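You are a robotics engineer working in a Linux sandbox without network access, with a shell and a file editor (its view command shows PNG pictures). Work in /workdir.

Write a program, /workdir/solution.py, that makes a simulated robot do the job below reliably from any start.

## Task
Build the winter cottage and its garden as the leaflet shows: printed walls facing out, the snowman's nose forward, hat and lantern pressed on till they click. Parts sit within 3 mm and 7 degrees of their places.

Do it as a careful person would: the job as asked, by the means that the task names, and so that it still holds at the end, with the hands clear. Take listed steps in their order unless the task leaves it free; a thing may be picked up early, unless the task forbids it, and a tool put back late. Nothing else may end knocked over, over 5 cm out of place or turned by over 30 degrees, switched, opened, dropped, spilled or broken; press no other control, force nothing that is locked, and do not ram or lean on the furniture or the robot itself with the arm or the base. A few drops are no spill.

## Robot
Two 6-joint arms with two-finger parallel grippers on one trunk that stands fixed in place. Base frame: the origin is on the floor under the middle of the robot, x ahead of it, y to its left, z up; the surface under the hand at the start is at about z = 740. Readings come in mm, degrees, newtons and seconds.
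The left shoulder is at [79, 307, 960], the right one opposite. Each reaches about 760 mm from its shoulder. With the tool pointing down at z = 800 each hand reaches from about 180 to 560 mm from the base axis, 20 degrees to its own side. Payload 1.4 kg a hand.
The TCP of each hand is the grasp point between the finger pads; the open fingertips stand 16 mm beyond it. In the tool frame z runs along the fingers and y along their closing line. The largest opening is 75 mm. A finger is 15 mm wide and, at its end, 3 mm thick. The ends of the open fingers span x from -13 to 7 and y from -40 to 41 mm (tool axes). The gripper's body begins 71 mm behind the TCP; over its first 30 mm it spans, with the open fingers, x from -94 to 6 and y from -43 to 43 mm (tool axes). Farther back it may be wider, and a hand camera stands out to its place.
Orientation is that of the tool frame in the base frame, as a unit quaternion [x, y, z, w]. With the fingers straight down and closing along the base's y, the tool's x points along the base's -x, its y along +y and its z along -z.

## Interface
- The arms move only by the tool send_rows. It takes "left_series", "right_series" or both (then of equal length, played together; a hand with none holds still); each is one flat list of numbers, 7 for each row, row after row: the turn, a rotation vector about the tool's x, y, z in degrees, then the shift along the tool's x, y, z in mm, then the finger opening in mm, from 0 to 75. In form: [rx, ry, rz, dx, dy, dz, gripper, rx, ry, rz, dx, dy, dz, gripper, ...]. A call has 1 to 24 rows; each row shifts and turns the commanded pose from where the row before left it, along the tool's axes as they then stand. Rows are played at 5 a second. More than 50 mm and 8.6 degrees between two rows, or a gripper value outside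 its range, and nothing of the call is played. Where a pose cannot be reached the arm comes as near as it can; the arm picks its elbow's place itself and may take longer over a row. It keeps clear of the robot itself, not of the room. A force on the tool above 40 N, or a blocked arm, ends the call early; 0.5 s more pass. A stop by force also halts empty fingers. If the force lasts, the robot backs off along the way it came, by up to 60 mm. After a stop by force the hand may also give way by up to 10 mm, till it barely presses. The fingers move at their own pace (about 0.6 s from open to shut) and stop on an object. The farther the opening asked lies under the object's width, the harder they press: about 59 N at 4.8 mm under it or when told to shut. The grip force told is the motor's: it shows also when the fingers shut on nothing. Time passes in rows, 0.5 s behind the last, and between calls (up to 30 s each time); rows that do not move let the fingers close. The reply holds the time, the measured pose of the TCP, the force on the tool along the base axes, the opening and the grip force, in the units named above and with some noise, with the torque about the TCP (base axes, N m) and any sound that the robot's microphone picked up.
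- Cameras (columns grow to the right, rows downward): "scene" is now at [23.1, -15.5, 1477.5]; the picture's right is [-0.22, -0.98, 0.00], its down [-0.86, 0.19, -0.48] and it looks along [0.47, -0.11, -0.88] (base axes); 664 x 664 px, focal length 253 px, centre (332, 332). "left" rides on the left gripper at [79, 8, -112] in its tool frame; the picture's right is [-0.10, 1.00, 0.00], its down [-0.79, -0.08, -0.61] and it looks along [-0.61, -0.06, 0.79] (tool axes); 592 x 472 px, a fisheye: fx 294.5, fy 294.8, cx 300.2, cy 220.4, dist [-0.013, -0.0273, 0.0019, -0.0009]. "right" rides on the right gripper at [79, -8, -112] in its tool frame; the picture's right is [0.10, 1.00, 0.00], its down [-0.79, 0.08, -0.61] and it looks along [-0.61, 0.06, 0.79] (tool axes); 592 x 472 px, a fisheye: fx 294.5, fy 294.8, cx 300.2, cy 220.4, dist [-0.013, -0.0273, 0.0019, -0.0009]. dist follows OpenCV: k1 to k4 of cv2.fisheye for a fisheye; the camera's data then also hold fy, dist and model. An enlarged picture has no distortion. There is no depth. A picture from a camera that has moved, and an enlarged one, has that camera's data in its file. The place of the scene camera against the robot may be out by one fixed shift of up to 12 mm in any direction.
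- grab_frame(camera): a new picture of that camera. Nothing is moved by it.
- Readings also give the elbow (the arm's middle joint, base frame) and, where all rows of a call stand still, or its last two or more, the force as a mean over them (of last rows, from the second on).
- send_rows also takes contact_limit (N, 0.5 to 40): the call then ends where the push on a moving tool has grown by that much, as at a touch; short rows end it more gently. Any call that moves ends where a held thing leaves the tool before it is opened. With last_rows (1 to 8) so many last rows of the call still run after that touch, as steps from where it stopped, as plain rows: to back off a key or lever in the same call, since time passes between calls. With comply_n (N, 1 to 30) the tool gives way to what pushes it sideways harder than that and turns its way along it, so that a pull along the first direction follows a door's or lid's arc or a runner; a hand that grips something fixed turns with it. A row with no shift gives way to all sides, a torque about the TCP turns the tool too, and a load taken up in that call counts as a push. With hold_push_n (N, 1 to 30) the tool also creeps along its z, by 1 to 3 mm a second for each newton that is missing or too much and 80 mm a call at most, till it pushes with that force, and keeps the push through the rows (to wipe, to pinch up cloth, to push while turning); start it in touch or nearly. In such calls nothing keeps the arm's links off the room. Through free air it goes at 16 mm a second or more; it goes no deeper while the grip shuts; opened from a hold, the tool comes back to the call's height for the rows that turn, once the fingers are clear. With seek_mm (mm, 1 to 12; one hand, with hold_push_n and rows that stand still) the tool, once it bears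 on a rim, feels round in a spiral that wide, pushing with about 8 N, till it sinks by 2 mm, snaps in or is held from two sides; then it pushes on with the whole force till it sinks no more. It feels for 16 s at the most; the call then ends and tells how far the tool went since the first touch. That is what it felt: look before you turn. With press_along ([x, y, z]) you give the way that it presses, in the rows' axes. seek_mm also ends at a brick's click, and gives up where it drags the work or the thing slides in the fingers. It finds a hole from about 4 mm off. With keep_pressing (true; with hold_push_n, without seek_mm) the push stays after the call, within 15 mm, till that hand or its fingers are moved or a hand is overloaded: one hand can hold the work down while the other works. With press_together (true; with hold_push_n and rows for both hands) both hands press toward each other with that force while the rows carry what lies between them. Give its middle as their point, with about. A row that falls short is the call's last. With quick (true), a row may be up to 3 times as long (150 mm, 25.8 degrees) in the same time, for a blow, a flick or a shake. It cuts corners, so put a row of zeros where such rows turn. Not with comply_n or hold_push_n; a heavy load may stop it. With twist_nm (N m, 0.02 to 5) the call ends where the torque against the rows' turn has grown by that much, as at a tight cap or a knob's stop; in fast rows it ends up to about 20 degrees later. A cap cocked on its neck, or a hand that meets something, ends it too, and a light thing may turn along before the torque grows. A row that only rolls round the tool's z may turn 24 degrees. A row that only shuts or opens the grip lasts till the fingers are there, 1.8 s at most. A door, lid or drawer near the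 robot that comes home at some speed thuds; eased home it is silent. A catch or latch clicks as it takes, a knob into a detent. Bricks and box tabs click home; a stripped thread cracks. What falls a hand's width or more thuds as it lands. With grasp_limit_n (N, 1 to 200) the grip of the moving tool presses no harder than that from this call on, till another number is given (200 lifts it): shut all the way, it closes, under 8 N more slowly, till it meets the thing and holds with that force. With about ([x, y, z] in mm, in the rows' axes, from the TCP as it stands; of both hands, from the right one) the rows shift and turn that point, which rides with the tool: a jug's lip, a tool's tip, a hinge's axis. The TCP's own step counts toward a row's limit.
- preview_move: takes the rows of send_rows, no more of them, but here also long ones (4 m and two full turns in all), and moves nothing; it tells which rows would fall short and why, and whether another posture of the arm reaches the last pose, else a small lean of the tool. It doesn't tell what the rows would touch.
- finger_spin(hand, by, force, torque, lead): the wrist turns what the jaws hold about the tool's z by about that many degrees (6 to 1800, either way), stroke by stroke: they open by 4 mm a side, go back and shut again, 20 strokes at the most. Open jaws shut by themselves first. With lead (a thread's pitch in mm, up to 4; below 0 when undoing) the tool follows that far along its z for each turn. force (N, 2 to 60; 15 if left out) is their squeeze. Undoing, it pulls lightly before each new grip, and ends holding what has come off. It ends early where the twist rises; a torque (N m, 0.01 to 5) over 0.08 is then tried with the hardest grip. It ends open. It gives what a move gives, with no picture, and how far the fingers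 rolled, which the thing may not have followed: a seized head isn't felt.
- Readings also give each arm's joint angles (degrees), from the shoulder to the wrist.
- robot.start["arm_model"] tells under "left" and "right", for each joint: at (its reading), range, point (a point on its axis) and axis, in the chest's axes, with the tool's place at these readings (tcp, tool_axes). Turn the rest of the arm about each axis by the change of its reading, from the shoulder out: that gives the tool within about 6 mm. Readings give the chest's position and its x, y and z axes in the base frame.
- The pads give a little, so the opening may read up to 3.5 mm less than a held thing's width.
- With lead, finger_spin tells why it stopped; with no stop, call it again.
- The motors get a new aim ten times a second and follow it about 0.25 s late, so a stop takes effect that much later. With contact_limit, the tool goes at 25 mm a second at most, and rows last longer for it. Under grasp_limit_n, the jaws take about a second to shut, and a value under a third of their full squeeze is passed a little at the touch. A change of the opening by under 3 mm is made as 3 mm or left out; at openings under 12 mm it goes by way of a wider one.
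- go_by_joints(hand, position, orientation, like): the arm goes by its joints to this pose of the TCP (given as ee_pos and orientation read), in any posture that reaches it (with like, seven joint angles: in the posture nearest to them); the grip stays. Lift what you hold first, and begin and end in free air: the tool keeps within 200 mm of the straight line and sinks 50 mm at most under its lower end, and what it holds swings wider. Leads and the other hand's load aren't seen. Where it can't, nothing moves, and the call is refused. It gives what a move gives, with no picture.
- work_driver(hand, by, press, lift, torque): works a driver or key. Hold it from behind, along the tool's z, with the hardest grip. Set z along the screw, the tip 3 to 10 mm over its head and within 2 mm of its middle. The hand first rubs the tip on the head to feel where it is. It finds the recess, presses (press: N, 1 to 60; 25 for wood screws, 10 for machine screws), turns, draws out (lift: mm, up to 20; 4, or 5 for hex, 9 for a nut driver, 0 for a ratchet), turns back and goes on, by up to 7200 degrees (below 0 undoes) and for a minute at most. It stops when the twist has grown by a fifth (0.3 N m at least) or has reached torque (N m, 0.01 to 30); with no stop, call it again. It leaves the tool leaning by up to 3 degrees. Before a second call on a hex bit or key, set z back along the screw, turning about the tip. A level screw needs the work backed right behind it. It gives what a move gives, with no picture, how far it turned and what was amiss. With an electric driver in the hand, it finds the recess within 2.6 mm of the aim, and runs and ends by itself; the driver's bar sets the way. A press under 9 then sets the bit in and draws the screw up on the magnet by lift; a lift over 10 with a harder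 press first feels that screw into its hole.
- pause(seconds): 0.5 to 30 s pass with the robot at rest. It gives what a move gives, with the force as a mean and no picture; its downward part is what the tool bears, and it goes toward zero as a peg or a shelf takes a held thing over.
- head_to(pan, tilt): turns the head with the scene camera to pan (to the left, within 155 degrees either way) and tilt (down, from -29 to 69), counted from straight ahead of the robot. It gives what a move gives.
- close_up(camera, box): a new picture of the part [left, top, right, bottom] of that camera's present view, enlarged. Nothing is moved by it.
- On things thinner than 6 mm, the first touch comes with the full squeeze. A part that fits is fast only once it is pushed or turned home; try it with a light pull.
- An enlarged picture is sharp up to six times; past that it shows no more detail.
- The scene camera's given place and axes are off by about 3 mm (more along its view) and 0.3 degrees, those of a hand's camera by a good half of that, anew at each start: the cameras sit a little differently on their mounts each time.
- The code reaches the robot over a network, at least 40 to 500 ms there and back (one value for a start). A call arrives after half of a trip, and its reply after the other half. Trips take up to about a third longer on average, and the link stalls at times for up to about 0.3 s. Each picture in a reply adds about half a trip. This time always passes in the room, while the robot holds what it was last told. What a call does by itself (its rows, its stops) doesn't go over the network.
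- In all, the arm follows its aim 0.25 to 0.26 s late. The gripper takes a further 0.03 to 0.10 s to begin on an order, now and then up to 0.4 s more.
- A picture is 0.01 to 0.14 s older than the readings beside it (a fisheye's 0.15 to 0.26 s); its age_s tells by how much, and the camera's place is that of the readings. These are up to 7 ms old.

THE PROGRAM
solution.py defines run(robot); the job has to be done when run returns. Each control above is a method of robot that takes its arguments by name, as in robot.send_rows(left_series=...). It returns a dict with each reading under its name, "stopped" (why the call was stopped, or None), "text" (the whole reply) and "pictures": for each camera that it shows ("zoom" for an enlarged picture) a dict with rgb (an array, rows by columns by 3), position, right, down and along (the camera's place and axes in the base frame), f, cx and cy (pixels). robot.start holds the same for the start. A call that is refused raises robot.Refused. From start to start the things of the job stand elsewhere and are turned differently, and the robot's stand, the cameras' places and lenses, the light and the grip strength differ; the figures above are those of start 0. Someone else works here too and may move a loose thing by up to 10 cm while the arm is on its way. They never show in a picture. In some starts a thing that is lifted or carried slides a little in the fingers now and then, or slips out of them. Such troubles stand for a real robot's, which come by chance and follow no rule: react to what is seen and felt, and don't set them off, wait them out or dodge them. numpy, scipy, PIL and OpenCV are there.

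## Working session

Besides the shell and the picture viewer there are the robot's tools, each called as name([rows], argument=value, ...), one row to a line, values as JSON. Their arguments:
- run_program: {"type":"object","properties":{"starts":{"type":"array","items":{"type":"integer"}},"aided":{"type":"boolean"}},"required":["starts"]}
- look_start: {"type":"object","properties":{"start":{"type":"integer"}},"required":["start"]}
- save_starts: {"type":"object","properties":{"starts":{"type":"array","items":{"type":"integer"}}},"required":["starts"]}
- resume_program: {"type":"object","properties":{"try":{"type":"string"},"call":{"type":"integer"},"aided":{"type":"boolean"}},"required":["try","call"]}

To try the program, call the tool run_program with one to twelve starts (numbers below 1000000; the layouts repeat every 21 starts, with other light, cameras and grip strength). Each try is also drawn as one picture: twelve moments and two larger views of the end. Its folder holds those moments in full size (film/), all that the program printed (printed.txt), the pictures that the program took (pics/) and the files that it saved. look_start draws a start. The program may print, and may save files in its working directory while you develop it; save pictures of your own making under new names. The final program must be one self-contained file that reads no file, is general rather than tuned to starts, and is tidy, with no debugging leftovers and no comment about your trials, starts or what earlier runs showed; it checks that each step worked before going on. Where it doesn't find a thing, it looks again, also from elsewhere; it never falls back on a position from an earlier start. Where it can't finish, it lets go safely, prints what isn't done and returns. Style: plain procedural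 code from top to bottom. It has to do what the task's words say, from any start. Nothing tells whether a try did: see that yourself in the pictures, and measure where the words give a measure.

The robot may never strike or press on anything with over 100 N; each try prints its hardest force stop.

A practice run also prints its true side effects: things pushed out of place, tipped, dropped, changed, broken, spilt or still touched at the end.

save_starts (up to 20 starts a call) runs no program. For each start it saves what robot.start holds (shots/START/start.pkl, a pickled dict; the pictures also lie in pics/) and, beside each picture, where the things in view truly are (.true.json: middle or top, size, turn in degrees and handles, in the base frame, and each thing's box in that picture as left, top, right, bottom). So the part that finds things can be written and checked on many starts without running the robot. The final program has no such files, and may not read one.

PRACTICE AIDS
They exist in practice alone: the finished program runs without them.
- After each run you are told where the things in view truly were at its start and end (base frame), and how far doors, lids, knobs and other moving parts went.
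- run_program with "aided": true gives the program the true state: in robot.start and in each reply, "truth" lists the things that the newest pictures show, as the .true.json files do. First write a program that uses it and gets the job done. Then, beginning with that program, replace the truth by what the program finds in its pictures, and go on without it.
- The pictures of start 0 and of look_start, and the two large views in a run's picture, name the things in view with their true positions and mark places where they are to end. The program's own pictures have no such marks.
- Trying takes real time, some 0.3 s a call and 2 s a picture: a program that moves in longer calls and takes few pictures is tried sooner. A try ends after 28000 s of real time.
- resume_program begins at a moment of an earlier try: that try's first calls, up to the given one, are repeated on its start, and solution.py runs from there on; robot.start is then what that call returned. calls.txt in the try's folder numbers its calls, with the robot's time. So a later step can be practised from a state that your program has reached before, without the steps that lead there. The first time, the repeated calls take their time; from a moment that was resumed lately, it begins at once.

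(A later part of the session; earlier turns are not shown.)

```bash
cd /workdir/dev; cat look.py
```

```text
# ---------------------------------------------------------------- looking

LOOSENESS = {"roof": ((1, 2.5), (1.5, 1.5, 2)), "snowman head": ((0.5, 0.5), (1, 1, 10))}  # mm and degrees, in its place


def zoom_box(lens, points, least):
    uv = project(lens, points)
    half = np.clip((uv.max(0) - uv.min(0)).max() / 2, least, 200)
    middle = np.clip((uv.max(0) + uv.min(0)) / 2, half, np.array(lens["rgb"].shape[1::-1]) - half)
    return [int(n) for n in np.hstack([middle - half, middle + half])]


def hand_view(cell, arm, points=None):
    """What a hand's camera sees: all of it, or enlarged round these points."""
    hand, T = arm["hand"], camera_pose(arm)
    if points is None:
        picture = cell["robot"].grab_frame(camera=hand)["pictures"][hand]
    else:
        box = zoom_box(dict(arm["lens"], T=T), points, 50)
        picture = cell["robot"].close_up(camera=hand, box=box)["pictures"]["zoom"]
    view = dict(make_view(picture), T=T)
    if "wood" in arm:
        view["wood"] = arm["wood"]
    return view


def hand_screens(cell, arm, with_load=True):
    T = tool_pose(arm)
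    screens = [(hand_shape(arm["hand"], arm["width"] + 0.5), T, 1.5), (PLATE, np.eye(4), 5)]
    if arm["holds"] and with_load:
        thing = cell["things"][arm["holds"]]
        screens.append((thing["form"], T @ thing["grip"], 2.0))
    return screens


def around(form, T, margin):
    """Points that span a shape with a margin."""
    low, high = form["corners"].min(0) - margin, form["corners"].max(0) + margin
    return apply(T, box(*np.stack([low, high], 1).ravel()))


def move_board(cell, name, T):
    """Gives a board a new place on the table, and with it all that stands in it."""
    T = pose(turn("z", heading(T)), (T[0, 3], T[1, 3], TABLE + BOARDS[name]))
    change = T @ inv(cell["things"][name]["T"])
    for other, thing in standing(cell).items():
        if other == name or thing["on"] == name:
            thing["T"] = T if other == name else change @ thing["T"]


def board_marks(cell, name, screens):
    """The edges that show where a board is: its own, and those of the parts that wait in the rack or the holder."""
    members = [other for other, thing in standing(cell).items() if other == name or name != "base" and thing["on"] == name]
    screens = screens_of(cell, members, 1.5) + screens
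    back = inv(cell["things"][name]["T"])
    members = [(cell["things"][other]["form"], back @ cell["things"][other]["T"]) for other in members]

    def marks(view, T):
        placed = [(form, T @ P, -0.2) for form, P in members]
        return np.vstack([visible_marks(form, P, view["T"][:3, 3], screens + placed[:k] + placed[k + 1:])
                          for k, (form, P, _) in enumerate(placed)])
    return marks


def sight_board(cell, arm, views, name, pivot, tries=3):
    """Finds a board in the hand's pictures, and shares what is amiss between the board and the arm's errors.

    The later tries allow for more: that the arm is known less well, and that the board has been shifted.
    """
    board, marks, known = cell["things"][name], board_marks(cell, name, hand_screens(cell, arm)), arm["doubt"]
    loose = np.diag((0.12 * ERRORS) ** 2)
    loose[PASSING, PASSING] = 0.28 ** 2 * np.eye(6)
    plans = [(0, 0.25, 0.05), (1, 0.25, 0.05)] if name == "base" else [(0, 1.2, 0.4), (0, 6, 2)]
    for loosened, shift, angle in (plans + [(1, 12, 3)])[:tries]:
        arm["doubt"], own = known + loosened * loose, spread((shift, shift, 0.15), (0.05, 0.05, angle))
        before = camera_doubt(arm, pivot) + own
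        found = fit(views, marks, board["T"], pivot, 2 * before)
        trace_board(name, found, arm, views, marks, pivot)
        if found["count"] < 12:
            arm["doubt"] = known
            return True
        if found["share"] > 0.55 - 0.07 * loosened and found["surprise"] < 3.2:
            break
    else:
        arm["doubt"] = known
        return False
    for last in (False, True):
        if last:
            found = fit(views, marks, board["T"], pivot, before, False)
        doubt = arm["doubt"]
        learn_errors(arm, pivot, own, found)
        arm["doubt"] = arm["doubt"] if last else doubt
        move_board(cell, name, shifted(board["T"], pivot, own @ np.linalg.solve(before, found["twist"])))
        for view in views:
            view["T"] = camera_pose(arm)
    return True


def sight_boards(cell, arm, view, pivot):
    """Takes the camera's bearings from the board that a picture shows best."""
    counts = {}
    for name in BOARDS:
        marks = board_marks(cell, name, hand_screens(cell, arm))(view, cell["things"][name]["T"])
        counts[name] = in_picture(view, project(view, marks[:, :3])).sum()
    name = max(counts, key=lambda name: counts[name] * (3 if name == "base" else 1))
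    if counts[name] > 70:
        sight_board(cell, arm, [view], name, pivot, 1)


def sight_thing(cell, arm, view, name, T, doubt):
    """Fits a standing thing to a hand's picture, starting at T."""
    form = cell["things"][name]["form"]
    screens = screens_of(cell, [name]) + hand_screens(cell, arm)
    found = fit_shape([view], form, T, doubt, screens)
    found["colour"] = colour_match(view, form, found["T"], screens)[0]
    trace(name, found, [view], form, found["T"], screens)
    return found


def sight_seated(cell, arm, name, on, place, rise):
    """Fits a part to its place in a board or on a pin; it may lean, and stand too high by about so many mm.

    Returns the fit, or None if the board itself isn't where it was thought.
    """
    thing = cell["things"][name]
    if not sight_board(cell, arm, [hand_view(cell, arm)], on if on in BOARDS else "base", pose_on(cell, on, place)[:3, 3]):
        return None
    T = pose_on(cell, on, place)
    shift, angles = LOOSENESS.get(thing["kind"], ((0.4, 0.3), (2, 0.5, 0.3)) if thing["kind"] in FLAT else ((0.5, 0.5), 1))
    swing = carried(np.eye(6), T[:3, 3], middle_of(thing, T))
    close = hand_view(cell, arm, around(thing["form"], T, 9))
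    turned = by_its_nose(close, T) if name == "snowman head" else None
    found = sight_thing(cell, arm, close, name, T if turned is None else turned,
                        swing @ spread(shift + (rise,), angles, T[:3, :3]) @ swing.T)
    found["shows"] = found["count"] >= 12 and (found["share"] > 0.38 or found["share"] > 0.2 and found["colour"] > 0.5)
    return found


def sight_loose(cell, arm, name):
    """Looks at a part that lies loose. Tells whether it is about as thought; if not, it is looked for nearby."""
    thing, wide = cell["things"][name], hand_view(cell, arm)
    form = thing["form"]
    sight_boards(cell, arm, wide, middle_of(thing))
    screens = screens_of(cell, [name]) + hand_screens(cell, arm)
    if covered(screens, wide["T"][:3, 3], apply(thing["T"], form["skin"][::5, :3])).mean() > 0.75:
        say("HIDDEN", name)
        return False
    T = match_near(wide, form, [match_near(wide, form, [thing["T"]], 9, screens)[1]], 2.4, screens)[1]
    spin = 0.1 if thing["kind"] in ROUND and abs(T[2, 2]) > 0.99 else 6
    close = hand_view(cell, arm, around(form, T, 9))
    doubt = spread((1, 1, 0.2), (0.3, 0.3, spin)) + 0.5 * camera_doubt(arm, middle_of(thing, T))
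    found = sight_thing(cell, arm, close, name, T, doubt)
    turned = by_its_nose(close, found["T"]) if name == "snowman head" and T[2, 2] > 0.99 else found["T"]
    if turned is not None and apart(thing, turned, found["T"])[2] > 5:
        found = sight_thing(cell, arm, close, name, turned, doubt)
    T, worth = found["T"], found["colour"] * (0.2 + found["share"])
    if found["share"] < 0.45 or worth < 0.3:
        score, other, on = max((find_part(cell, view, name, hand_screens(cell, arm)) for view in (close, wide)),
                               key=lambda entry: entry[0])
        say("other", name, "%.2f against %.2f" % (score, worth), None if other is None else apart(thing, T, other).round())
        if score > max(worth + 0.05, 0.2):
            _, shift, angle = apart(thing, T, other)
            if shift < 5 and angle < 12:
                T, worth = other, score
            elif shift < 135:
                thing.update(T=other, on=on, sure=False)
                return False
    if worth < 0.2 or found["share"] < 0.25:
        forget(thing)
        return False
    thing.update(T=T, haunts=[], sure=thing["sure"] or turned is not None)
    return thing["sure"]


def sight_part(cell, arm, name):
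    """Looks at a part from the hand over it and corrects its place. Tells whether it is about where it was thought."""
    thing = cell["things"][name]
    if thing["on"] is None:
        return sight_loose(cell, arm, name)
    board = thing["on"]
    found = sight_seated(cell, arm, name, board, inv(cell["things"][board]["T"]) @ thing["T"], 0.4)
    if found is None:
        find_board_again(cell, board)
    elif found["shows"]:
        thing.update(T=found["T"], unseen=0)
        return True
    else:
        thing["unseen"] += 1
        if thing["unseen"] % 3 == 0:
            forget(thing)
    return False


def sight_load(cell, arm, view, wary):
    """Fits the held part to a picture: where it was gripped, or else where it may have slid to."""
    thing, T = cell["things"][arm["holds"]], tool_pose(arm)
    screens = screens_of(cell) + hand_screens(cell, arm, False)
    pinch, start = apply(T, (0, 0, thing["pad"])), T @ thing["gripped"]
    askew = 1.5 if thing["kind"] in BALLS else 0.7
    spin = spread(0, (0, 0, 10 * (arm["holds"] == "snowman head")), start[:3, :3])
    fits = []
    for shift, angle in (((1, 0.6, 1), (askew, 1.5, askew)), ((4, 0.8, 4), (2 * askew, 8, 2 * askew))):
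        found = fit([view], lambda _, now: visible_marks(thing["form"], now, view["T"][:3, 3], screens),
                    start, pinch, spread(shift, angle, T[:3, :3]) + spin)
        trace("held " + arm["holds"], found, [view], thing["form"], found["T"], screens)
        fits.append(found)
        if found["share"] > max(0.55, 0.85 * thing["showed"]) and found["surprise"] < 3 and not wary:
            break
    slid = fits[-1]["share"] > fits[0]["share"] + (0.03 if wary else 0.2)
    if fits[slid]["share"] > 0.35:
        if slid != thing["slid"]:
            say("SLID", slid)
            thing.update(slid=slid, trim=np.zeros(3), touches=0)
        thing.update(grip=pose(None, thing["trim"]) @ inv(T) @ fits[slid]["T"], showed=fits[slid]["share"])


# ---------------------------------------------------------------- surveying and searching

def scene_views(cell):
    """The table as the head sees it with the arms out of the way: enlarged piece by piece, and whole."""
    park(cell)
    wide = make_view(cell["robot"].grab_frame(camera="scene")["pictures"]["scene"])
    tiles = []
    for x in (580, 310):
        for y in (260, -60, -380):
            box = zoom_box(wide, [(x, y, 750)], 0.25 * wide["f"])
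            tiles.append(make_view(cell["robot"].close_up(camera="scene", box=box)["pictures"]["zoom"]))
    views = mosaic(tiles), wide
    for view in views:
        view["T"] = cell["level"] @ view["T"]
    return views


def survey(cell):
    """Finds the boards, the leaflet and the loose parts. The base, level on the table, sets the frame for all."""
    cell.update(things={}, level=np.eye(4))
    view, wide = scene_views(cell)
    T = find_base(cell, view)
    if T is None:
        return False
    eye = view["T"][:3, 3]
    level = pose(turn("z", heading(T)), eye + (T[:3, 3] - eye) * (TABLE + BOARDS["base"] - eye[2]) / (T[2, 3] - eye[2]))
    cell["level"] = level @ inv(T)
    view["T"], wide["T"] = cell["level"] @ view["T"], cell["level"] @ wide["T"]
    add_thing(cell, "base", "base", level)
    if not (find_rack(cell, view) and find_holder(cell, view)):
        return False
    find_leaflet(cell, wide)
    for name in LOOSE:
        add_thing(cell, name, name, None)
        score, T, on = find_part(cell, view, name)
        say("survey", name, round(score, 2), on, None if T is None else T[:3, 3].round())
        if score > 0.2:
            usual = abs(T[2, 2] - np.cos(np.radians(RESTS[name][2][0][1]))) < 0.2
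            cell["things"][name].update(T=T, on=on, sure=score > 0.42 and usual and name != "snowman head")
    sides = np.hstack([apply(thing["T"], thing["form"]["corners"])[:, 1]
                       for name, thing in standing(cell).items() if thing["sure"] or name not in LOOSE])
    cell["band"] = sides.min() - 25, sides.max() + 25
    cell["front"] = find_front(view, cell["band"])
    return True


def viewpoints(cell, arm, point, distances, offsets=((0, 0),)):
    """Tool poses from which a hand's camera sees a point, with room under the hand, and their costs."""
    bearing = np.degrees(np.arctan2(point[1] - 300 * SIDE[arm["hand"]], point[0] - 60))
    poses = np.array([pose(R, point - far * R @ (-0.3, 0, 0.95) + turn("z", bearing) @ (ahead, aside, 0))
                      for spin in range(-120, 121, 30) for lean in (-15, 0, 15, 30) for roll in (-25, 0, 25)
                      for R in [turn("z", bearing + spin) @ turn("y", -lean) @ turn("x", roll) @ DOWN]
                      for far in distances for ahead, aside in offsets])
    return poses, pose_costs(arm, lifted(poses, -25), 75, room_maps(cell)) + strain(arm, lifted(poses, 10))


def calibrate(cell, arm):
    """Looks at the base from several postures, to learn how the arm's links stand off their motors."""
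    base, used = cell["things"]["base"]["T"][:3, 3], np.zeros((0, 6))
    offsets = [(ahead, aside) for ahead in (-110, -40, 40) for aside in (-70, 70)]
    park(cell, arm)
    for k in range(5):
        poses, costs = viewpoints(cell, arm, base + (0, 0, 10), (140, 190), offsets)
        joints = inverse(arm["hand"], poses) / (15, 15, 20, 20, 20, 45)
        worth = -costs if k == 0 else np.linalg.norm(joints[:, None] - used, axis=2).min(1) - 0.25 * costs
        used = np.vstack([used, joints[worth.argmax()]])
        travel(cell, arm, poses[worth.argmax()], 75)
        view = hand_view(cell, arm)
        if sight_board(cell, arm, [view], "base", base) and "wood" not in arm:
            arm["wood"] = wood_colour(view)


def look_at(cell, points, distances, eyes):
    """Takes a hand to where its camera sees these points best, away from the places in eyes. Returns the arm or None."""
    screens, choices = screens_of(cell, (), -0.3), []
    for arm in cell["arms"].values():
        poses, costs = viewpoints(cell, arm, points.mean(0), distances)
        for k in np.argsort(costs)[:120:2]:
            eye = (poses[k] @ arm["seat"])[:3, 3]
            unseen = covered(screens, eye, points) | at_trunk(np.linspace(points, eye, 20, axis=1), 3, True)
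            again = sum(np.exp(-(np.linalg.norm(eye - other) / 90) ** 2) for other in eyes)
            way = np.linalg.norm(eye - points.mean(0)) / 60 + np.linalg.norm(eye - camera_pose(arm)[:3, 3]) / 400
            choices.append((0.4 * costs[k] + 12 * unseen.mean() + 8 * again + way, arm, poses[k]))
    cost, arm, T = min(choices, key=lambda choice: choice[0])
    if not np.isfinite(cost):
        return None
    park(cell, arm)
    eyes.append((T @ arm["seat"])[:3, 3])
    return arm if travel(cell, arm, T, 75) else None


def look_at_part(cell, name, eyes):
    thing = cell["things"][name]
    marks = thing["form"]["marks"][:, :3]
    return look_at(cell, apply(thing["T"], marks[::1 + len(marks) // 60]), (70, 110, 160), eyes)


def confirm(cell, name):
    """Looks at a part from close by, and again where it then seems to be. Tells whether its place is known."""
    thing, eyes = cell["things"][name], []
    for _ in range(4):
        arm = None if thing["T"] is None else look_at_part(cell, name, eyes)
        if arm and sight_part(cell, arm, name):
            side = middle_of(thing)[1]
            cell["band"] = min(cell["band"][0], side - 45), max(cell["band"][1], side + 45)
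            return True
    if thing["T"] is not None:
        forget(thing)
    return False


def search(cell, name):
    """Looks for a part: where it may have stuck, from the head, then by the hands from place to place."""
    thing = cell["things"][name]
    while thing["haunts"]:
        on, place = thing["haunts"].pop()
        thing.update(T=pose_on(cell, on, place), on=on if on in BOARDS else "base", unseen=1)
        if confirm(cell, name):
            return True
    last = (cell["front"], 0, TABLE) if thing["last"] is None else middle_of(thing, thing["last"]) * (1, 1, 0) + (0, 0, TABLE)
    places = grid(cell["front"] + 10, 700, cell["band"][0] + 70, cell["band"][1], 170, TABLE).reshape(-1, 3)
    for place in [None, last] + sorted(places, key=lambda p: np.linalg.norm((p - last) * (2, 1, 1))):
        if place is None:
            view, screens = scene_views(cell)[0], []
        else:
            arm = look_at(cell, ring(55, TABLE + 25, 12, place[:2]), (130, 180), [])
            if arm is None:
                continue
            view, screens = hand_view(cell, arm), hand_screens(cell, arm)
            sight_boards(cell, arm, view, np.array(place))
        score, T, on = find_part(cell, view, name, screens)
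        say("search", name, place, round(score, 2), T if T is None else T[:3, 3], on)
        if score > 0.16:
            thing.update(T=T, on=on, sure=False)
            if confirm(cell, name):
                return True
    return False


def find_board_again(cell, name):
    """Looks from the head for a board that isn't where it was thought."""
    view, T = scene_views(cell)[0], cell["things"][name]["T"]
    marks = board_marks(cell, name, [])
    fits = [fit([view], marks, pose(None, shift) @ T, T[:3, 3] + shift, spread((22, 22, 0.3), (0.1, 0.1, 9)))
            for shift in grid(-90, 90, -90, 90, 45).reshape(-1, 3)]
    T = max(fits, key=lambda found: found["share"])["T"]
    found = fit([view], marks, T, T[:3, 3], spread((3, 3, 0.3), (0.1, 0.1, 1.5)))
    say("search", name, round(found["share"], 2), (found["T"] - cell["things"][name]["T"])[:3, 3])
    if found["share"] > 0.5:
        move_board(cell, name, found["T"])
```

```bash
cd /workdir/dev; cat find.py survey.py
```

```text
# ---------------------------------------------------------------- finding things by their colours

COLOURS = {  # log of red and of blue over green, and of brightness, against the table's wood; then their spreads
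    "black": (-0.12, 0.23, -1.15, 0.09, 0.13, 0.6), "blue": (-0.4, 0.39, -0.45, 0.12, 0.11, 0.45),
    "gold": (0.04, -0.35, -0.29, 0.06, 0.11, 0.35), "green": (-0.38, -0.03, -0.72, 0.11, 0.11, 0.45),
    "hole": (-0.06, 0.12, -0.8, 0.12, 0.16, 0.5), "orange": (0.35, -0.45, -0.2, 0.2, 0.2, 0.45),
    "purple": (0.35, 0.71, -0.53, 0.12, 0.15, 0.45),
    "red": (0.75, 0.2, -0.8, 0.22, 0.2, 0.6), "snow": (-0.18, 0.29, 0.62, 0.06, 0.07, 0.18),
    "teal": (-0.64, 0.24, -0.47, 0.14, 0.1, 0.45), "white": (-0.12, 0.2, 0.15, 0.08, 0.09, 0.55),
    "wood": (0, 0, -0.1, 0.06, 0.07, 0.4), "yellow": (0.07, -0.62, -0.2, 0.09, 0.2, 0.55)}
AREA = (150, 780, -580, 440)


def grid(x0, x1, y0, y1, step, z=0.0):
    x, y = np.meshgrid(np.arange(x0, x1 + 0.01, step), np.arange(y0, y1 + 0.01, step), indexing="ij")
    return np.stack([x, y, np.full(x.shape, float(z))], -1)


def wood_colour(view):
    uv = project(view, grid(220, 700, -480, 260, 5, TABLE))
    rgb = sample(view["rgb"], uv)[in_picture(view, uv)]
    wood = (rgb[:, 0] > 1.25 * rgb[:, 2]) & (rgb[:, 1] > 1.1 * rgb[:, 2]) & (rgb[:, 0] > rgb[:, 1]) & (rgb[:, 1] > 40)
    return np.median(rgb[wood], 0) if wood.sum() > 10 else np.array([148.0, 120, 88])


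def likeness(view, points, materials):
    """How much the picture looks like the material at each point (0 to 1); points has two leading axes."""
    if "wood" not in view:
        view["wood"] = wood_colour(view)
    uv = project(view, points)
    tone = np.log((sample(view["rgb"], uv) + 10) / (view["wood"] + 10))
    hue = np.stack([tone[..., 0] - tone[..., 1], tone[..., 2] - tone[..., 1], tone.mean(-1)], -1)
    colour = np.array([COLOURS[m] for m in materials])
    return in_picture(view, uv) / (1 + (((hue - colour[:, :3]) / colour[:, 3:]) ** 2).sum(-1) ** 2 / 16)


def colour_match(view, form, T, screens=(), shifts=np.zeros((1, 3))):
    """For each shift of the pose: how far the shape shows its colours, and how far they end at its outline."""
    rng = np.random.default_rng(0)
    eye = view["T"][:3, 3]
    local = apply(inv(T), eye)
    way = local - form["skin"][:, :3]
    way /= np.linalg.norm(way, axis=1, keepdims=True)
    facing = (way * form["skin"][:, 3:]).sum(1)
    picked = np.nonzero((form["materials"] != "") & (facing > rng.uniform(0.1, 0.9, len(facing))))[0]
    picked = np.hstack([rng.permutation(picked[form["materials"][picked] == material])[:200]
                        for material in np.unique(form["materials"])])
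    picked = picked[~hidden(form["solids"], local, form["skin"][picked, :3], -0.4)]
    inner, way, materials = form["skin"][picked, :3], way[picked], form["materials"][picked]
    aside = np.cross(way, rng.standard_normal(way.shape))
    rim = 2.5 + 0.06 * form["radius"]
    outer = inner + 2 * rim * aside / np.linalg.norm(aside, axis=1, keepdims=True)
    beside = ~hidden(form["solids"], local, outer - 300 * way, 0.5 * rim)
    inner, outer = apply(T, inner), apply(T, outer)
    seen = ~covered(screens, eye, inner) & in_picture(view, project(view, inner))
    if seen.sum() < max(6, 0.3 * len(seen)):
        return np.zeros(len(shifts))
    beside = rng.permutation(np.nonzero(beside & seen & ~covered(screens, eye, outer))[0])[:70]
    score, total = 0, 0
    for material in np.unique(materials[seen]):
        own = np.nonzero(seen & (materials == material))[0]
        weight = len(own) ** 0.3
        score = score + weight * likeness(view, inner[own[:60]] + shifts[:, None], [material]).mean(1)
        total += weight
    spill = likeness(view, outer[beside] + shifts[:, None], materials[beside]).mean(1) if len(beside) else 0.3
    return score / total * (1 - spill) * (0.6 + 0.4 * seen.mean())


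def colour_spots(view, material, size, height, screens, count):
    """The places where a blob of this material and size shows best. height(points) is its level, or 0 to skip."""
    step = max(2.0, size / 5)
    points = grid(*AREA, step)
    points[..., 2] = height(points)
    image = np.where(points[..., 2] > 0, likeness(view, points, [material]), 0).astype(np.float32)
    image = cv2.GaussianBlur(image, (0, 0), 0.3 * size / step) - 0.6 * cv2.GaussianBlur(image, (0, 0), size / step)
    peak = (image >= cv2.dilate(image, np.ones((2 * int(0.5 * size / step) + 1,) * 2))) & (image > 0.04)
    spots = points[peak][np.argsort(-image[peak])[:300]]
    return spots[~covered(screens, view["T"][:3, 3], spots)][:count]


def match_near(view, form, poses, reach, screens):
    """The best of these poses, each shifted by up to reach mm: (score, pose)."""
    shifts = grid(-reach, reach, -reach, reach, reach / 3).reshape(-1, 3)
    found = []
    for T in poses:
        scores = colour_match(view, form, T, screens, shifts)
        found.append((scores.max(), pose(None, shifts[scores.argmax()]) @ T))
    return max(found, key=lambda entry: entry[0])


def onto_spot(view, form, material, T, spot):
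    """The pose T, shifted level till its patches of this material lie in the line of sight to the spot."""
    rows = form["skin"][form["materials"] == material]
    ray = spot - view["T"][:3, 3]
    weights = np.maximum(-rows[:, 3:] @ T[:3, :3].T @ ray, 1e-3)
    middle = apply(T, np.average(rows[:, :3], 0, weights))
    return pose(None, spot + ray * (middle[2] - spot[2]) / ray[2] - middle) @ T


def fit_shape(views, form, T, cov, screens=(), search=True):
    return fit(views, lambda view, now: visible_marks(form, now, view["T"][:3, 3], screens), T,
               apply(T, form["centre"]), cov, search)


def heading(T):
    return np.degrees(np.arctan2(T[1, 0], T[0, 0]))


def find_board(view, form, material, size, anchor, z, yaws):
    """Finds a board, with what stands in it, by a blob of a material that lies at the anchor."""
    found = [(0.0, None)]
    for spot in colour_spots(view, material, size, lambda _: z + anchor[2], (), 5):
        poses = [pose(turn("z", yaw), spot) @ pose(None, -np.array(anchor, float)) for yaw in yaws]
        score, T = match_near(view, form, poses, 0.5 * size, ())
        found.append(match_near(view, form, [T @ pose(turn("z", a)) for a in (-6, -3, 0, 3, 6)], 0.15 * size, ()))
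    return max(found, key=lambda entry: entry[0])


# ---------------------------------------------------------------- what stands where

BOARDS = {"base": 18, "rack": 16, "holder": 12}
HOLDER_DEPTH = 7
RESTS = {  # the telling colour, the size of its blob, and the ways a part may rest: its turn about x and about y
    "tea light": ("white", 36, [(0, 0), (0, 90), (0, 135)]),
    "roof": ("purple", 90, [(0, 0), (90, 0), (0, 135)]),
    "green tree": ("green", 34, [(0, 0), (0, 99)]), "teal tree": ("teal", 30, [(0, 0), (0, 99)]),
    "gold tree": ("gold", 24, [(0, 0), (0, 102)]),
    "snowman body": ("red", 14, [(0, 0), (0, 77)]), "lamp post": ("black", 18, [(0, 0), (0, 92)]),
    "lantern": ("yellow", 14, [(0, 83), (0, 0)]),
    "snowman head": ("white", 22, [(0, 0), (0, 180), (0, 90), (-90, 0)]),
    "hat": ("black", 18, [(0, 0), (0, 180), (0, 106)]),
    "gate post": ("red", 20, [(0, 90), (0, 0)]), "fence": ("white", 40, [(90, 0), (-90, 0)]),
    "side wall": ("blue", 55, [(-90, 0)]), "door gable": ("blue", 70, [(-90, 0)]),
    "window gable": ("blue", 70, [(-90, 0)])}
LOOSE = ("roof", "green tree", "teal tree", "snowman body", "tea light", "gold tree", "snowman head", "lamp post",
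         "lantern", "hat")
WALLS = ("side wall", "door gable", "window gable")
BALLS = ("snowman head", "snowman body")
ROUND = ("tea light", "green tree", "teal tree", "gold tree", "snowman body", "lamp post", "lantern", "hat")


def add_thing(cell, name, kind, T, on=None):
    cell["things"][name] = {"kind": kind, "form": cell["forms"][kind], "T": T, "on": on, "home": T, "last": T, "done": False,
                            "failed takes": [], "failed puts": [], "failed stops": [], "haunts": [], "not at": [],
                            "unseen": 0, "sure": False}


def standing(cell, but=()):
    """The things whose place is known and that no hand holds."""
    return {name: thing for name, thing in cell["things"].items()
            if name not in but and thing["T"] is not None and thing["on"] not in SIDE}


def screens_of(cell, but=(), margin=1.0):
    return [(thing["form"], thing["T"], -0.2 if name in BOARDS else margin)
            for name, thing in standing(cell, but).items()]


def ground(cell, points):
    """The height of the table or board under each point."""
    z = np.full(np.shape(points)[:-1], TABLE)
    for name, thing in standing(cell).items():
        if name in BOARDS:
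            local = np.abs(apply(inv(thing["T"]), points)[..., :2])
            z = np.where((local < thing["form"]["corners"].max(0)[:2]).all(-1), thing["T"][2, 3], z)
    return z


def at_rest(form, R, z):
    return pose(R, (0, 0, z - (form["corners"] @ R[2]).min()))


def on_table(cell, view, spot, size, screens):
    """Whether a spot lies on the base or amid this table's wood, rather than on the leaflet or at a neighbour's."""
    if ground(cell, spot) > TABLE:
        return True
    around = ring(min(0.6 * size + 12, 50), spot[2], 36, spot[:2])
    around = around[~covered(screens, view["T"][:3, 3], around) & in_picture(view, project(view, around))]
    return size > 50 or len(around) > 8 and np.mean(likeness(view, around[None], ["wood"]) > 0.3) > 0.5


def middle_of(thing, T=None):
    return apply(thing["T"] if T is None else T, thing["form"]["centre"])


def trust(thing, T):
    """A factor that falls with each close look that didn't find the part about there."""
    return 0.55 ** sum(np.linalg.norm((middle_of(thing, T) - place)[:2]) < 14 for place in thing["not at"])


def forget(thing):
    """Notes that a part isn't where it was thought."""
    thing["not at"].append(middle_of(thing))
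    thing.update(last=thing["T"], T=None, on=None)


def find_part(cell, view, name, screens=()):
    """Looks for a part all over a view: (score, pose, what it stands in)."""
    thing = cell["things"][name]
    form, (material, size, rests) = thing["form"], RESTS[thing["kind"]]
    screens = list(screens) + screens_of(cell, [name], 2.0)
    turns = [turn("x", a) @ turn("y", b) for a, b in rests]
    patch = form["skin"][form["materials"] == material, :3].mean(0)
    level = apply(at_rest(form, turns[0], 0), patch)[2]
    snow = TABLE + BOARDS["base"] if material == "white" else np.inf
    spots = colour_spots(view, material, size, lambda p: (ground(cell, p) + level) * (ground(cell, p) < snow), screens, 30)
    reach = max(size, form["radius"])
    found = []
    for spot in [spot for spot in spots if on_table(cell, view, spot, size, screens)][:4 + len(thing["not at"])]:
        for R in turns:
            yaws = [0] if thing["kind"] in ROUND and abs(R[2, 2]) > 0.99 else range(0, 360, 20)
            start = at_rest(form, R, spot[2] - level)
            poses = [onto_spot(view, form, material, pose(turn("z", yaw)) @ start, spot) for yaw in yaws]
            score, T = match_near(view, form, poses, 0.25 * reach, screens)
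            poses = [shifted(T, apply(T, form["centre"]), np.radians([0, 0, 0, 0, 0, a])) for a in (0, -7, 7)]
            score, T = match_near(view, form, poses[:len(yaws)], 0.08 * reach, screens)
            T[2, 3] += ground(cell, apply(T, form["centre"])) + level - spot[2]
            found.append((score, T, None, (1.0 if R is turns[0] else 0.75) * (1.0 if spot[2] - level < TABLE + 1 else 0.6)))
    if thing["kind"] in HOLES:
        for x, y in HOLDER_HOLES:
            T = cell["things"]["holder"]["T"] @ pose(None, (x, y, -HOLDER_DEPTH))
            found.append(match_near(view, form, [T], 1.5, screens) + ("holder", 1.2))
    judged = [(0.0, None, None)]
    for score, T, on, habit in sorted(found, key=lambda entry: -entry[0] * entry[3] * trust(thing, entry[1]))[:5]:
        if score > max(0.15, judged[0][0]):
            tilt = 0.2 if abs(T[2, 2]) > 0.99 else 2
            edges = fit_shape([view], form, T, spread((1.5, 1.5, 0.3), (tilt, tilt, 6)), screens)
            score = colour_match(view, form, edges["T"], screens)[0] * (0.2 + edges["share"]) * habit * trust(thing, T)
            judged = sorted(judged + [(score, edges["T"], on)], key=lambda entry: -entry[0])
    return judged[0]


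def by_its_nose(view, T):
    """An upright head at T, turned to where the picture shows its nose; None if the nose doesn't show."""
    poses = T @ np.array([pose(turn("z", angle)) for angle in range(0, 360, 3)])
    orange = likeness(view, placed(poses, np.array([(0, -r, 8.3) for r in (12, 13, 14, 15)])), ["orange"]).mean(1)
    orange = gaussian_filter1d(orange, 1.2, mode="wrap")
    say("nose %.2f median %.2f turn %d" % (orange.max(), np.median(orange), 3 * orange.argmax()))
    return poses[orange.argmax()] if orange.max() > np.median(orange) + 0.25 else None


def find_base(cell, view):
    form = cell["forms"]["base"]
    score, T = find_board(view, form, "snow", 150, (0, 0, 0), TABLE + BOARDS["base"], range(0, 360, 10))
    if T is None:
        return None
    fits = [fit_shape([view], form, T @ pose(turn("z", a)), spread(8, (0.3, 0.3, 3))) for a in (0, 180)]
    best = fit_shape([view], form, max(fits, key=lambda f: f["share"])["T"], spread(8, (0.3, 0.3, 1)), search=False)
    return best["T"] if best["share"] > 0.5 else None


def find_rack(cell, view):
    """Finds the rack, and tells the walls in it apart by their prints."""
    forms = cell["forms"]
    kinds = ["side wall", "side wall", "door gable", "window gable"] + ["fence"] * 4
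    slots = [pose(None, (x, y, 0)) for x, y in RACK_SLOTS]
    filled = joined([(forms["rack"], np.eye(4))] + [(forms[kind], T) for kind, T in zip(kinds, slots)])
    score, T = find_board(view, filled, "blue", 100, (-52, 10, 35), TABLE + BOARDS["rack"], range(-140, -39, 10))
    if T is None:
        return False
    T = fit_shape([view], filled, T, spread((5, 5, 0.3), (0.2, 0.2, 2)))["T"]
    add_thing(cell, "rack", "rack", T)
    for i, slot in enumerate(slots):
        if i < 4:
            screens = screens_of(cell)
            kinds[i] = max(WALLS, key=lambda kind: colour_match(view, forms[kind], T @ slot, screens)[0]
                           + 0.25 * (kind == kinds[i]))
        number = " %d" % kinds[:i + 1].count(kinds[i]) if kinds[i] in ("side wall", "fence") else ""
        add_thing(cell, kinds[i] + number, kinds[i], T @ slot, "rack")
    return all(name in cell["things"] for name in ("door gable", "window gable", "side wall 2"))


def find_holder(cell, view):
    forms = cell["forms"]
    holes = [pose(None, (x, y, -HOLDER_DEPTH)) for x, y in HOLDER_POSTS]
    filled = joined([(forms["holder"], np.eye(4))] + [(forms["gate post"], T) for T in holes])
    anchor = HOLDER_POSTS[0] + (18,)
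    score, T = find_board(view, filled, "red", 20, anchor, TABLE + BOARDS["holder"], range(-170, -9, 8))
    if T is not None:
        T = fit_shape([view], filled, T, spread((2, 2, 0.3), (0.2, 0.2, 2.5)))["T"]
        add_thing(cell, "holder", "holder", T)
        for i, hole in enumerate(holes):
            add_thing(cell, "gate post %d" % (i + 1), "gate post", T @ hole, "holder")
    return T is not None


def find_front(view, band):
    """How far ahead the table begins."""
    points = grid(150, 450, *band, 5, TABLE)
    wood = cv2.erode((likeness(view, points, ["wood"]) > 0.3).astype(np.uint8), np.ones((3, 3)))
    return np.percentile(points[wood.argmax(0), 0, 0], 75)


def find_leaflet(cell, view):
    form, screens = cell["forms"]["leaflet"], screens_of(cell)
    back = apply(cell["things"]["base"]["T"], cell["forms"]["base"]["corners"])[:, 0].max()
    fits = [fit_shape([view], form, pose(turn("z", -93), (back + x, y, TABLE)), spread((25, 30, 0.5), (0.5, 0.5, 6)), screens)
            for x in (50, 120) for y in (-160, -90, -20, 50)]
    T = max(fits, key=lambda found: found["share"])["T"]
    add_thing(cell, "leaflet", "leaflet", fit_shape([view], form, T, spread((8, 8, 0.5), (0.5, 0.5, 2)), screens)["T"])
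```

```bash
cd /workdir; cat dev/log.sh dev/sum.sh; grep -h "left the tool" runs/029_start*/log.txt | cut -c1-200; grep -c "left the tool" runs/029_start*/log.txt; grep -c SLID runs/029_start*/log.txt
```

```text
#!/bin/bash
# log.sh run from to [pattern]
grep -v "\[{\|\] \[\]" /workdir/runs/$1/log.txt | awk -v a=$2 -v b=$3 '{n=substr($1,2)+0; if(n>=a&&n<=b)print}' | cut -c1-170 | sed 's/  */ /g; s/steer to/st/; s/surprise/su/; s/share/sh/; s/\[ /[/g; s/ \]/]/g; s/^\[\([0-9]*\) [0-9]*s\]/\1/; s/ sd \[.*//' | grep -E "${4:-.}"
#!/bin/bash
# sum.sh run : one line per part
python3 - "$@" <<'PY'
import sys,re,glob
for d in sorted(glob.glob('/workdir/runs/%s*'%sys.argv[1])):
    print('==',d.split('/')[-1]); cur=''
    for l in open(d+'/log.txt'):
        m=re.match(r'\[(\d+) (\d+)s\] (.*)',l)
        if not m: continue
        n,t,x=m.groups()
        if x.startswith('CHECKPOINT'):
            if cur and not re.fullmatch(r'\d+ [\w ]+:( [LR](>\w+?)?\d+( "snap")?( in[01]\([-\d.]+\))?)*',cur): print(cur[:260])
            cur='%s %s:'%(n,x[11:].split(' cpu')[0])
        elif x.startswith('plan '):
            w=re.search(r'(left|right) (\w+) ([\d.e+]+)',x); cur+=' %s%s%.0f'%(w[1][0].upper(),'' if w[2]=='goal' else '>'+w[2],float(w[3]))
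        elif x.startswith('IN '): w=x.split(); cur+=' in%s(%s)'%(w[-3],w[-1])
        elif x.startswith('RESULT'): cur+=' FAIL'*x.endswith('False')
        elif x.startswith('TEXT'): cur+=' "'+x[12:]+'"'
        elif x.startswith('DRAG'): cur+=' drag-'+x.split()[1]
        elif x.split()[0] in('GAVE','LOST','MISSED','STOPPED','CRASH','NO','search','BAD','ODD','SLID','ADJUST','DUMP','REFUSED','HIDDEN','other'): cur+=' %s@%s'%(x.split()[0]+(x.split()[1] if x.startswith('NO ') else ''),n)
    print(cur,t)
PY
[180 456s] STOPPED stopped in row 14 (right hand): the held thing left the tool; the commanded pose is now the measured one
[405 787s] STOPPED stopped in row 2 (left hand): the held thing left the tool; the commanded pose is now the measured one
[502 875s] STOPPED stopped in row 8 (right hand): the held thing left the tool; the commanded pose is now the measured one
[569 985s] STOPPED stopped in row 5 (right hand): the held thing left the tool; the commanded pose is now the measured one
[570 985s] STOPPED stopped (right hand): the held thing left the tool; the commanded pose is now the measured one
[1135 2012s] STOPPED stopped in row 6 (left hand): the held thing left the tool; the commanded pose is now the measured one
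[299 614s] STOPPED stopped in row 15 (left hand): the held thing left the tool; the commanded pose is now the measured one
runs/029_start22/log.txt:0
runs/029_start26/log.txt:0
runs/029_start29/log.txt:1
runs/029_start30/log.txt:0
runs/029_start32/log.txt:0
runs/029_start33/log.txt:0
runs/029_start36/log.txt:1
runs/029_start37/log.txt:0
runs/029_start38/log.txt:4
runs/029_start39/log.txt:1
runs/029_start49/log.txt:0
runs/029_start52/log.txt:0
runs/029_start22/log.txt:0
runs/029_start26/log.txt:0
runs/029_start29/log.txt:5
runs/029_start30/log.txt:3
runs/029_start32/log.txt:1
runs/029_start33/log.txt:0
runs/029_start36/log.txt:0
runs/029_start37/log.txt:2
runs/029_start38/log.txt:1
runs/029_start39/log.txt:2
runs/029_start49/log.txt:7
runs/029_start52/log.txt:1
```

```bash
cd /workdir; cat dev/dev.py | head -140
```

```text
# ---------------------------------------------------------------- DEV ONLY
import pickle, time, copy, sys, os
np.set_printoptions(precision=2, suppress=True, linewidth=200)
DEV = {"n": 0, "t": 0.0, "pics": 0, "truth": None, "log": []}


class Spy:
    def __init__(s, robot):
        s.robot = robot; s.Refused = robot.Refused; s.start = robot.start

    def __getattr__(s, name):
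        f = getattr(s.robot, name)

        def call(**k):
            r = f(**k)
            DEV["n"] += 1
            DEV["pics"] += len(r.get("pictures", {}))
            DEV["t"] = r.get("t", DEV["t"])
            if r.get("truth"):
                DEV["truth"] = r["truth"]
                for t in r["truth"]:
                    if "garden base" in t["name"]: DEV["base"] = t
            DEV["last"] = r if "t" in r else DEV.get("last")
            if r.get("stopped"): say("STOPPED", r["stopped"])
            for line in r["text"].split("\n"):
                if any(w in line for w in ("sound", "click", "thud", "heard")): say("TEXT", line)
            return r
        return call


def say(*a):
    with open("log.txt", "a") as f: print("[%d %.0fs]" % (DEV["n"], DEV["t"]), *a, file=f)


def trace(tag, found, views, form, T, screens):
    say("fit %-18s share %.2f n %d col %.2f surprise %.1f d" % (tag, found["share"], found["count"], found.get("colour", 0), found["surprise"]),
        found["twist"][:3].round(1), np.degrees(found["twist"][3:]).round(1), "sd", np.sqrt(np.diag(found["cov"])[:3]).round(2))
    versus(tag.replace("held ", ""), form, T)
    view = views[-1]
    im = view["rgb"].astype(np.uint8)[..., ::-1].copy()
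    for u, v in project(view, visible_marks(form, T, view["T"][:3, 3], screens)[:, :3]):
        if 0 <= u < im.shape[1] - 1 and 0 <= v < im.shape[0] - 1: cv2.circle(im, (int(u * 8), int(v * 8)), 7, (0, 255, 0), -1, cv2.LINE_AA, 3)
    cv2.putText(im, "%d %s %.2f" % (DEV["n"], tag, found["share"]), (5, 22), 0, 0.7, (255, 0, 255), 2)
    cv2.imwrite("fit_%04d_%s.jpg" % (DEV["n"], tag.replace(" ", "_")), im, [cv2.IMWRITE_JPEG_QUALITY, 88])
    DEV["log"].append({"n": DEV["n"], "tag": tag, "T": T, "cam": view["T"], "share": found["share"], "pic": DEV["pics"], "screens": [(t[1], t[2]) for t in screens[-2:]]})


def true_frame():
    b = DEV["base"]
    B = DEV["cell"]["things"]["base"]["T"]
    yaw = b["yaw"] + ((heading(B) - b["yaw"] + 90) // 180) * 180
    if abs(heading(B) - yaw) < 0.6: yaw = heading(B)
    return pose(turn("z", yaw), np.array(b["centre"]) + (0, 0, 9)) @ inv(B)


def versus(name, form, T):
    if "base" not in DEV or "cell" not in DEV: return
    T = true_frame() @ T
    c = apply(T, form["centre"])
    word = " ".join(w for w in name.split() if not w.isdigit()).replace(" tree", " paper tree")
    near = [t for t in DEV["truth"] if word in t["name"]]
    if not near: return
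    t = min(near, key=lambda t: np.linalg.norm(c - t["centre"]))
    z = apply(T, form["corners"])[:, 2]
    say("vs", name, "true-mine", (t["centre"] - c).round(1), "tilt %d/%.0f" % (t["tilt"], np.degrees(np.arccos(min(1, T[2, 2])))),
        "yaw %d/%.0f" % (t["yaw"], heading(T)), "foot,top", (np.array(t["foot_top_z"]) - (z.min(), z.max())).round(1))


def trace_board(tag, found, arm, views, marks, pivot):
    say("fit %-18s share %.2f n %d surprise %.1f d" % (tag, found["share"], found["count"], found["surprise"]),
        found["twist"][:3].round(1), np.degrees(found["twist"][3:]).round(1))
    DEV["log"].append({"n": DEV["n"], "tag": "board " + tag, "hand": arm["hand"], "q": arm["q"], "way": arm["way"], "seat": arm["seat"], "holds": arm["holds"],
                       "cam": views[0]["T"], "T": found["T"], "cov": found["cov"], "pivot": pivot, "share": found["share"], "twist": found["twist"], "pic": DEV["pics"]})
    if found["share"] > 0.7 and not SAVE_BASE: return
    view = views[0]
    im = view["rgb"].astype(np.uint8)[..., ::-1].copy()
    for u, v in project(view, marks(view, found["T"])[:, :3]):
        if 0 <= u < im.shape[1] - 1 and 0 <= v < im.shape[0] - 1: cv2.circle(im, (int(u * 8), int(v * 8)), 5, (0, 255, 0), -1, cv2.LINE_AA, 3)
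    cv2.imwrite("fit_%04d_%s.jpg" % (DEV["n"], tag), im, [cv2.IMWRITE_JPEG_QUALITY, 88])


def trace_miss(arm, T):
    d = tool_pose(arm) @ inv(T)
    say("miss", (tool_pose(arm)[:3, 3] - T[:3, 3]).round(1), np.degrees(rotvec(d[:3, :3])).round(1))


def trace_inch(arm, miss):
    extra = ()
    if "asked" in arm: extra = ("asked", arm.pop("asked").round(2), "got", (arm["q"] - DEV["q0"]).round(2))
    DEV["q0"] = arm["q"]
    say("inch %.2f" % np.linalg.norm(miss), miss.round(1), *extra)


def checkpoint(cell, tag):
    DEV["cell"] = cell
    state = {k: v for k, v in cell.items() if k not in ("robot", "forms", "grips")}
    state["things"] = {n: {k: v for k, v in t.items() if k not in ("form", "relief")} for n, t in cell["things"].items()}
    state["arms"] = {h: dict(a, lens=dict(a["lens"], rgb=np.broadcast_to(0, a["lens"]["rgb"].shape).shape)) for h, a in cell["arms"].items()}
    cell["robot"].pause(seconds=0.5)
    state["t"] = DEV["t"]
    pickle.dump(state, open("cp_%d.pkl" % DEV["n"], "wb"))
    pickle.dump(DEV["log"], open("fits.pkl", "wb"))
    say("CHECKPOINT", tag, "cpu %.0f" % time.process_time(), "MB", __import__("resource").getrusage(0).ru_maxrss // 1024)


def restore(robot, path, n):
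    cell = pickle.load(open(path, "rb"))
    cell.update(robot=robot, forms=kit_shapes(), grips={})
    for t in cell["things"].values(): t["form"] = cell["forms"][t["kind"]]
    for a in cell["arms"].values(): a["lens"]["rgb"] = np.zeros(a["lens"]["rgb"], np.uint8)
    DEV["n"] = n
    DEV["cell"] = cell
    return cell


def truth(word):
    return [{k: t[k] for k in ("name", "centre", "yaw", "tilt", "foot_top_z")} for t in DEV["truth"] or [] if word in t["name"]]


def which_start(robot):
    d = pickle.load(open("/workdir/dev/starts.pkl", "rb"))
    v = robot.start["right_ee_pos"] + robot.start["left_ee_pos"] + robot.start["head pan, tilt"]
    return min(d, key=lambda i: np.abs(np.array(d[i]) - v).sum())


def run(robot):
    import traceback
    try:
        experiment(Spy(robot))
    except Exception:
        say("CRASH", traceback.format_exc().split("solution.py")[-1][:400])
        open("crash.txt", "w").write(traceback.format_exc())
```

```bash
cd /workdir; dev/log.sh 029_start29 168 190 | cut -c1-150; echo; dev/log.sh 029_start38 490 512| cut -c1-150; echo; dev/log.sh 029_start39 288 305| cut -c1-150; echo;  dev/log.sh 029_start36 396 410| cut -c1-150
```

```text
169 plan side wall 1 right goal 3.2 [41. 43. 86. 36. 77. -39.]
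174 fit base sh 0.95 n 171 su 0.5 d [-0.2 0.4 -0.1] [0. 0.1 -0.1]
175 fit side wall 1 sh 0.89 n 225 col 0.00 su 0.7 d [0.1 0.2 0.2] [-0.1 0.1 0.1]
175 vs side wall 1 true-mine [-0.4 -0.2 0.6] tilt 0/0 yaw 82/82 foot,top [-0.1 0.3]
176 inch 1.86 [0.1 -1.7 -0.8 -0.1 0.1 0.]
177 inch 1.50 [0.3 1.4 -0.3 0.4 0.2 -0.] asked [0. 0. 0. -0.28 -0.4 0.16] got [-0.03 0. -0.02 -0.52 -0.73 0.2]
178 gripped side wall 1 2.0 52.6
180 STOPPED stopped in row 14 (right hand): the held thing left the tool; the commanded pose is now the measured one
180 TEXT heard: thud
182 LOST side wall 1 0.0
184 fit base sh 0.82 n 286 su 0.7 d [-0. -0.9 -0.3] [-0.1 -0. -0.]
185 fit side wall 1 sh 0.31 n 131 col 0.11 su 0.9 d [0.1 0.5 -0.1] [-1.1 0.5 -0.1]
185 vs side wall 1 true-mine [-61.3 71.6 -22.2] tilt 90/1 yaw 83/-8 foot,top [10.2 -53.6]
188 fit base sh 0.81 n 359 su 0.6 d [-0.4 0.7 -0.1] [0. 0. 0.1]
189 fit side wall 1 sh 0.27 n 94 col 0.06 su 2.5 d [0.3 2.1 0.] [-4.9 0.6 0.1]
189 vs side wall 1 true-mine [-61.5 69.9 -22.3] tilt 90/5 yaw 83/-8 foot,top [10. -53.6]

492 fit teal tree sh 0.56 n 176 col 0.96 su 0.5 d [0.2 -0.3 -0.2] [-0.1 -0. -0.]
492 vs teal tree true-mine [1.8 0.7 -0.3] tilt 0/0 yaw 13/-0 foot,top [0.2 0.2]
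493 inch 1.76 [0. -1.7 0.4 -0. -0. -0.]
494 inch 2.82 [1.3 -0.1 2.5 0.1 -0.2 0.] asked [0. 0. 0. 0. -0.54 0.] got [0.17 -0.11 -0.1 -0.09 -0.19 0.1]
495 inch 0.91 [-0. -0.1 -0.9 0.2 0.1 -0.] asked [0. 0.25 0. 0. 0. 0.09] got [-0.07 0.37 -0.17 0.29 -0.1 0.2]
496 gripped teal tree 22.7 15.3
497 ASTRAY right wanted [-0.5 62.8 57.4 20.6 89.5 -0.6] off [0. 0.8 -0.2 -0.4 -0. 0.] 6.0
499 ASTRAY right wanted [-0.5 62.8 57.4 20.6 89.5 -0.6] off [-0.1 0.5 -0.1 0.2 -0. 0.] 5.7
502 STOPPED stopped in row 8 (right hand): the held thing left the tool; the commanded pose is now the measured one
504 LOST teal tree 0.0
506 fit base sh 0.92 n 348 su 1.0 d [0.2 -1.2 -0.5] [-0. 0. -0.]
507 fit teal tree sh 0.30 n 154 col 0.21 su 1.3 d [0.9 -0.5 -0.] [0.8 1. -0.]
507 vs teal tree true-mine [12. 43.3 -20.5] tilt 101/1 yaw 86/16 foot,top [-7.8 -32.]
509 fit base sh 0.97 n 339 su 0.6 d [-0.2 0.5 -0.7] [0. 0.1 0.1]
510 fit teal tree sh 0.28 n 159 col 0.06 su 0.6 d [0.2 -0.3 0.] [0.1 0.2 0.]
510 vs teal tree true-mine [12.7 43.1 -20.5] tilt 101/0 yaw 86/16 foot,top [-8. -32.]

290 fit base sh 0.98 n 150 su 0.8 d [-1.1 0. -0.1] [0. 0. 0.]
291 fit green tree sh 0.49 n 189 col 0.82 su 1.8 d [-0.5 1.6 -0.3] [0.1 -0. -0.]
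291 vs green tree true-mine [-3. 9.1 -0.2] tilt 0/0 yaw -148/-0 foot,top [0.3 0.3]
292 inch 2.66 [-1.4 1.6 -1.6 0.2 -0.1 0.1]
293 inch 1.35 [0.8 -0.1 -1. 0. -0.3 0.2] asked [0. 0. 0. -0.54 0.2 0.] got [-0.1 0.04 0. -0.61 0.29 0.1]
294 gripped green tree 23.9 10.4
295 ASTRAY left wanted [67.8 58.8 58. 30.1 88.3 -3.7] off [0.1 0.7 -0.1 -0.1 0. -0.] 6.6
297 ASTRAY left wanted [67.7 58.8 58. 30.1 88.3 -3.7] off [-0. 0.7 0.2 -0.3 -0. 0.1] 7.8
299 STOPPED stopped in row 15 (left hand): the held thing left the tool; the commanded pose is now the measured one
301 LOST green tree 0.0
303 fit base sh 0.86 n 341 su 0.5 d [0. 0.3 -0.7] [0.1 0. 0.]
304 fit green tree sh 0.17 n 173 col 0.07 su 1.1 d [-0.7 0.3 -0.3] [-0.3 -0.6 -0.]
304 vs green tree true-mine [-129.3 -174.5 -28.2] tilt 100/1 yaw -133/36 foot,top [-7.6 -48.7]

398 fit base sh 0.97 n 158 su 0.8 d [0.5 0.8 0.] [0.1 -0.1 0.1]
398 fit held green tree sh 0.47 n 152 col 0.00 su 1.8 d [0.2 0.2 -1.4] [-0.8 -0.1 -0.]
398 vs green tree true-mine [16.9 -4.5 0.4] tilt 24/1 yaw 33/-102 foot,top [-5. 4.9]
398 fit held green tree sh 0.53 n 167 col 0.00 su 1.7 d [-4.4 1.4 -2.] [0.8 6.8 0.1]
398 vs green tree true-mine [19.5 -5.3 1.1] tilt 24/7 yaw 33/-102 foot,top [-3.6 6.]
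400 fit base sh 0.97 n 110 su 0.9 d [-0.6 -0.5 -0.2] [-0. 0.1 -0.1]
400 inch 1.22 [-0.1 1.2 -0. 0. -0. 0.]
401 inch 0.36 [-0.2 0.2 -0.1 -0.1 0. 0.2] asked [0. 0. 0. 0. 0. 1.11] got [-0.01 0.07 0.01 -0.03 -0. 1.]
402 dip to [0. 0. 10. 0. 0.] off [-2.5 0.4 3.7]
403 st [-2.5 0.4 4.] off [0.7 -1.4 3.6] [7.2, -4.3, 0.2] 26.0
404 st [0.3 -0.7 -2.] off [2.9 -1.4 -1.1] [0.3, -0.9, 4.2] 24.4
404 IN green tree attempt 0 high -1.1
405 STOPPED stopped in row 2 (left hand): the held thing left the tool; the commanded pose is now the measured one
409 fit base sh 0.97 n 59 su 0.7 d [-0.9 -0.2 -0.3] [-0. 0.1 -0.]
410 fit green tree sh 0.27 n 164 col 0.15 su 1.5 d [0.1 -1.2 0.8] [1.4 -0. -0.]
410 vs green tree true-mine [53.1 -13.4 -35.3] tilt 117/1 yaw 99/-92 foot,top [-28.6 -41.8]
```

```bash
cd /workdir; sed -n '176,183p' runs/029_start29/calls.txt | cut -c1-250; ls runs/029_start29 | head -20; cat runs/029_start29/printed.txt
```

```text
176 445.0 s send_rows
177 447.0 s send_rows
178 448.6 s send_rows
179 451.4 s send_rows
180 455.7 s send_rows
181 456.8 s go_by_joints
182 462.5 s send_rows
183 467.4 s send_rows
calls.txt
cp_1028.pkl
cp_1050.pkl
cp_1077.pkl
cp_109.pkl
cp_1124.pkl
cp_139.pkl
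cp_256.pkl
cp_399.pkl
cp_486.pkl
cp_51.pkl
cp_512.pkl
cp_544.pkl
cp_567.pkl
cp_601.pkl
cp_77.pkl
cp_866.pkl
cp_867.pkl
cp_900.pkl
cp_925.pkl
not done: window gable, side wall 1, roof, lamp post, lantern
```

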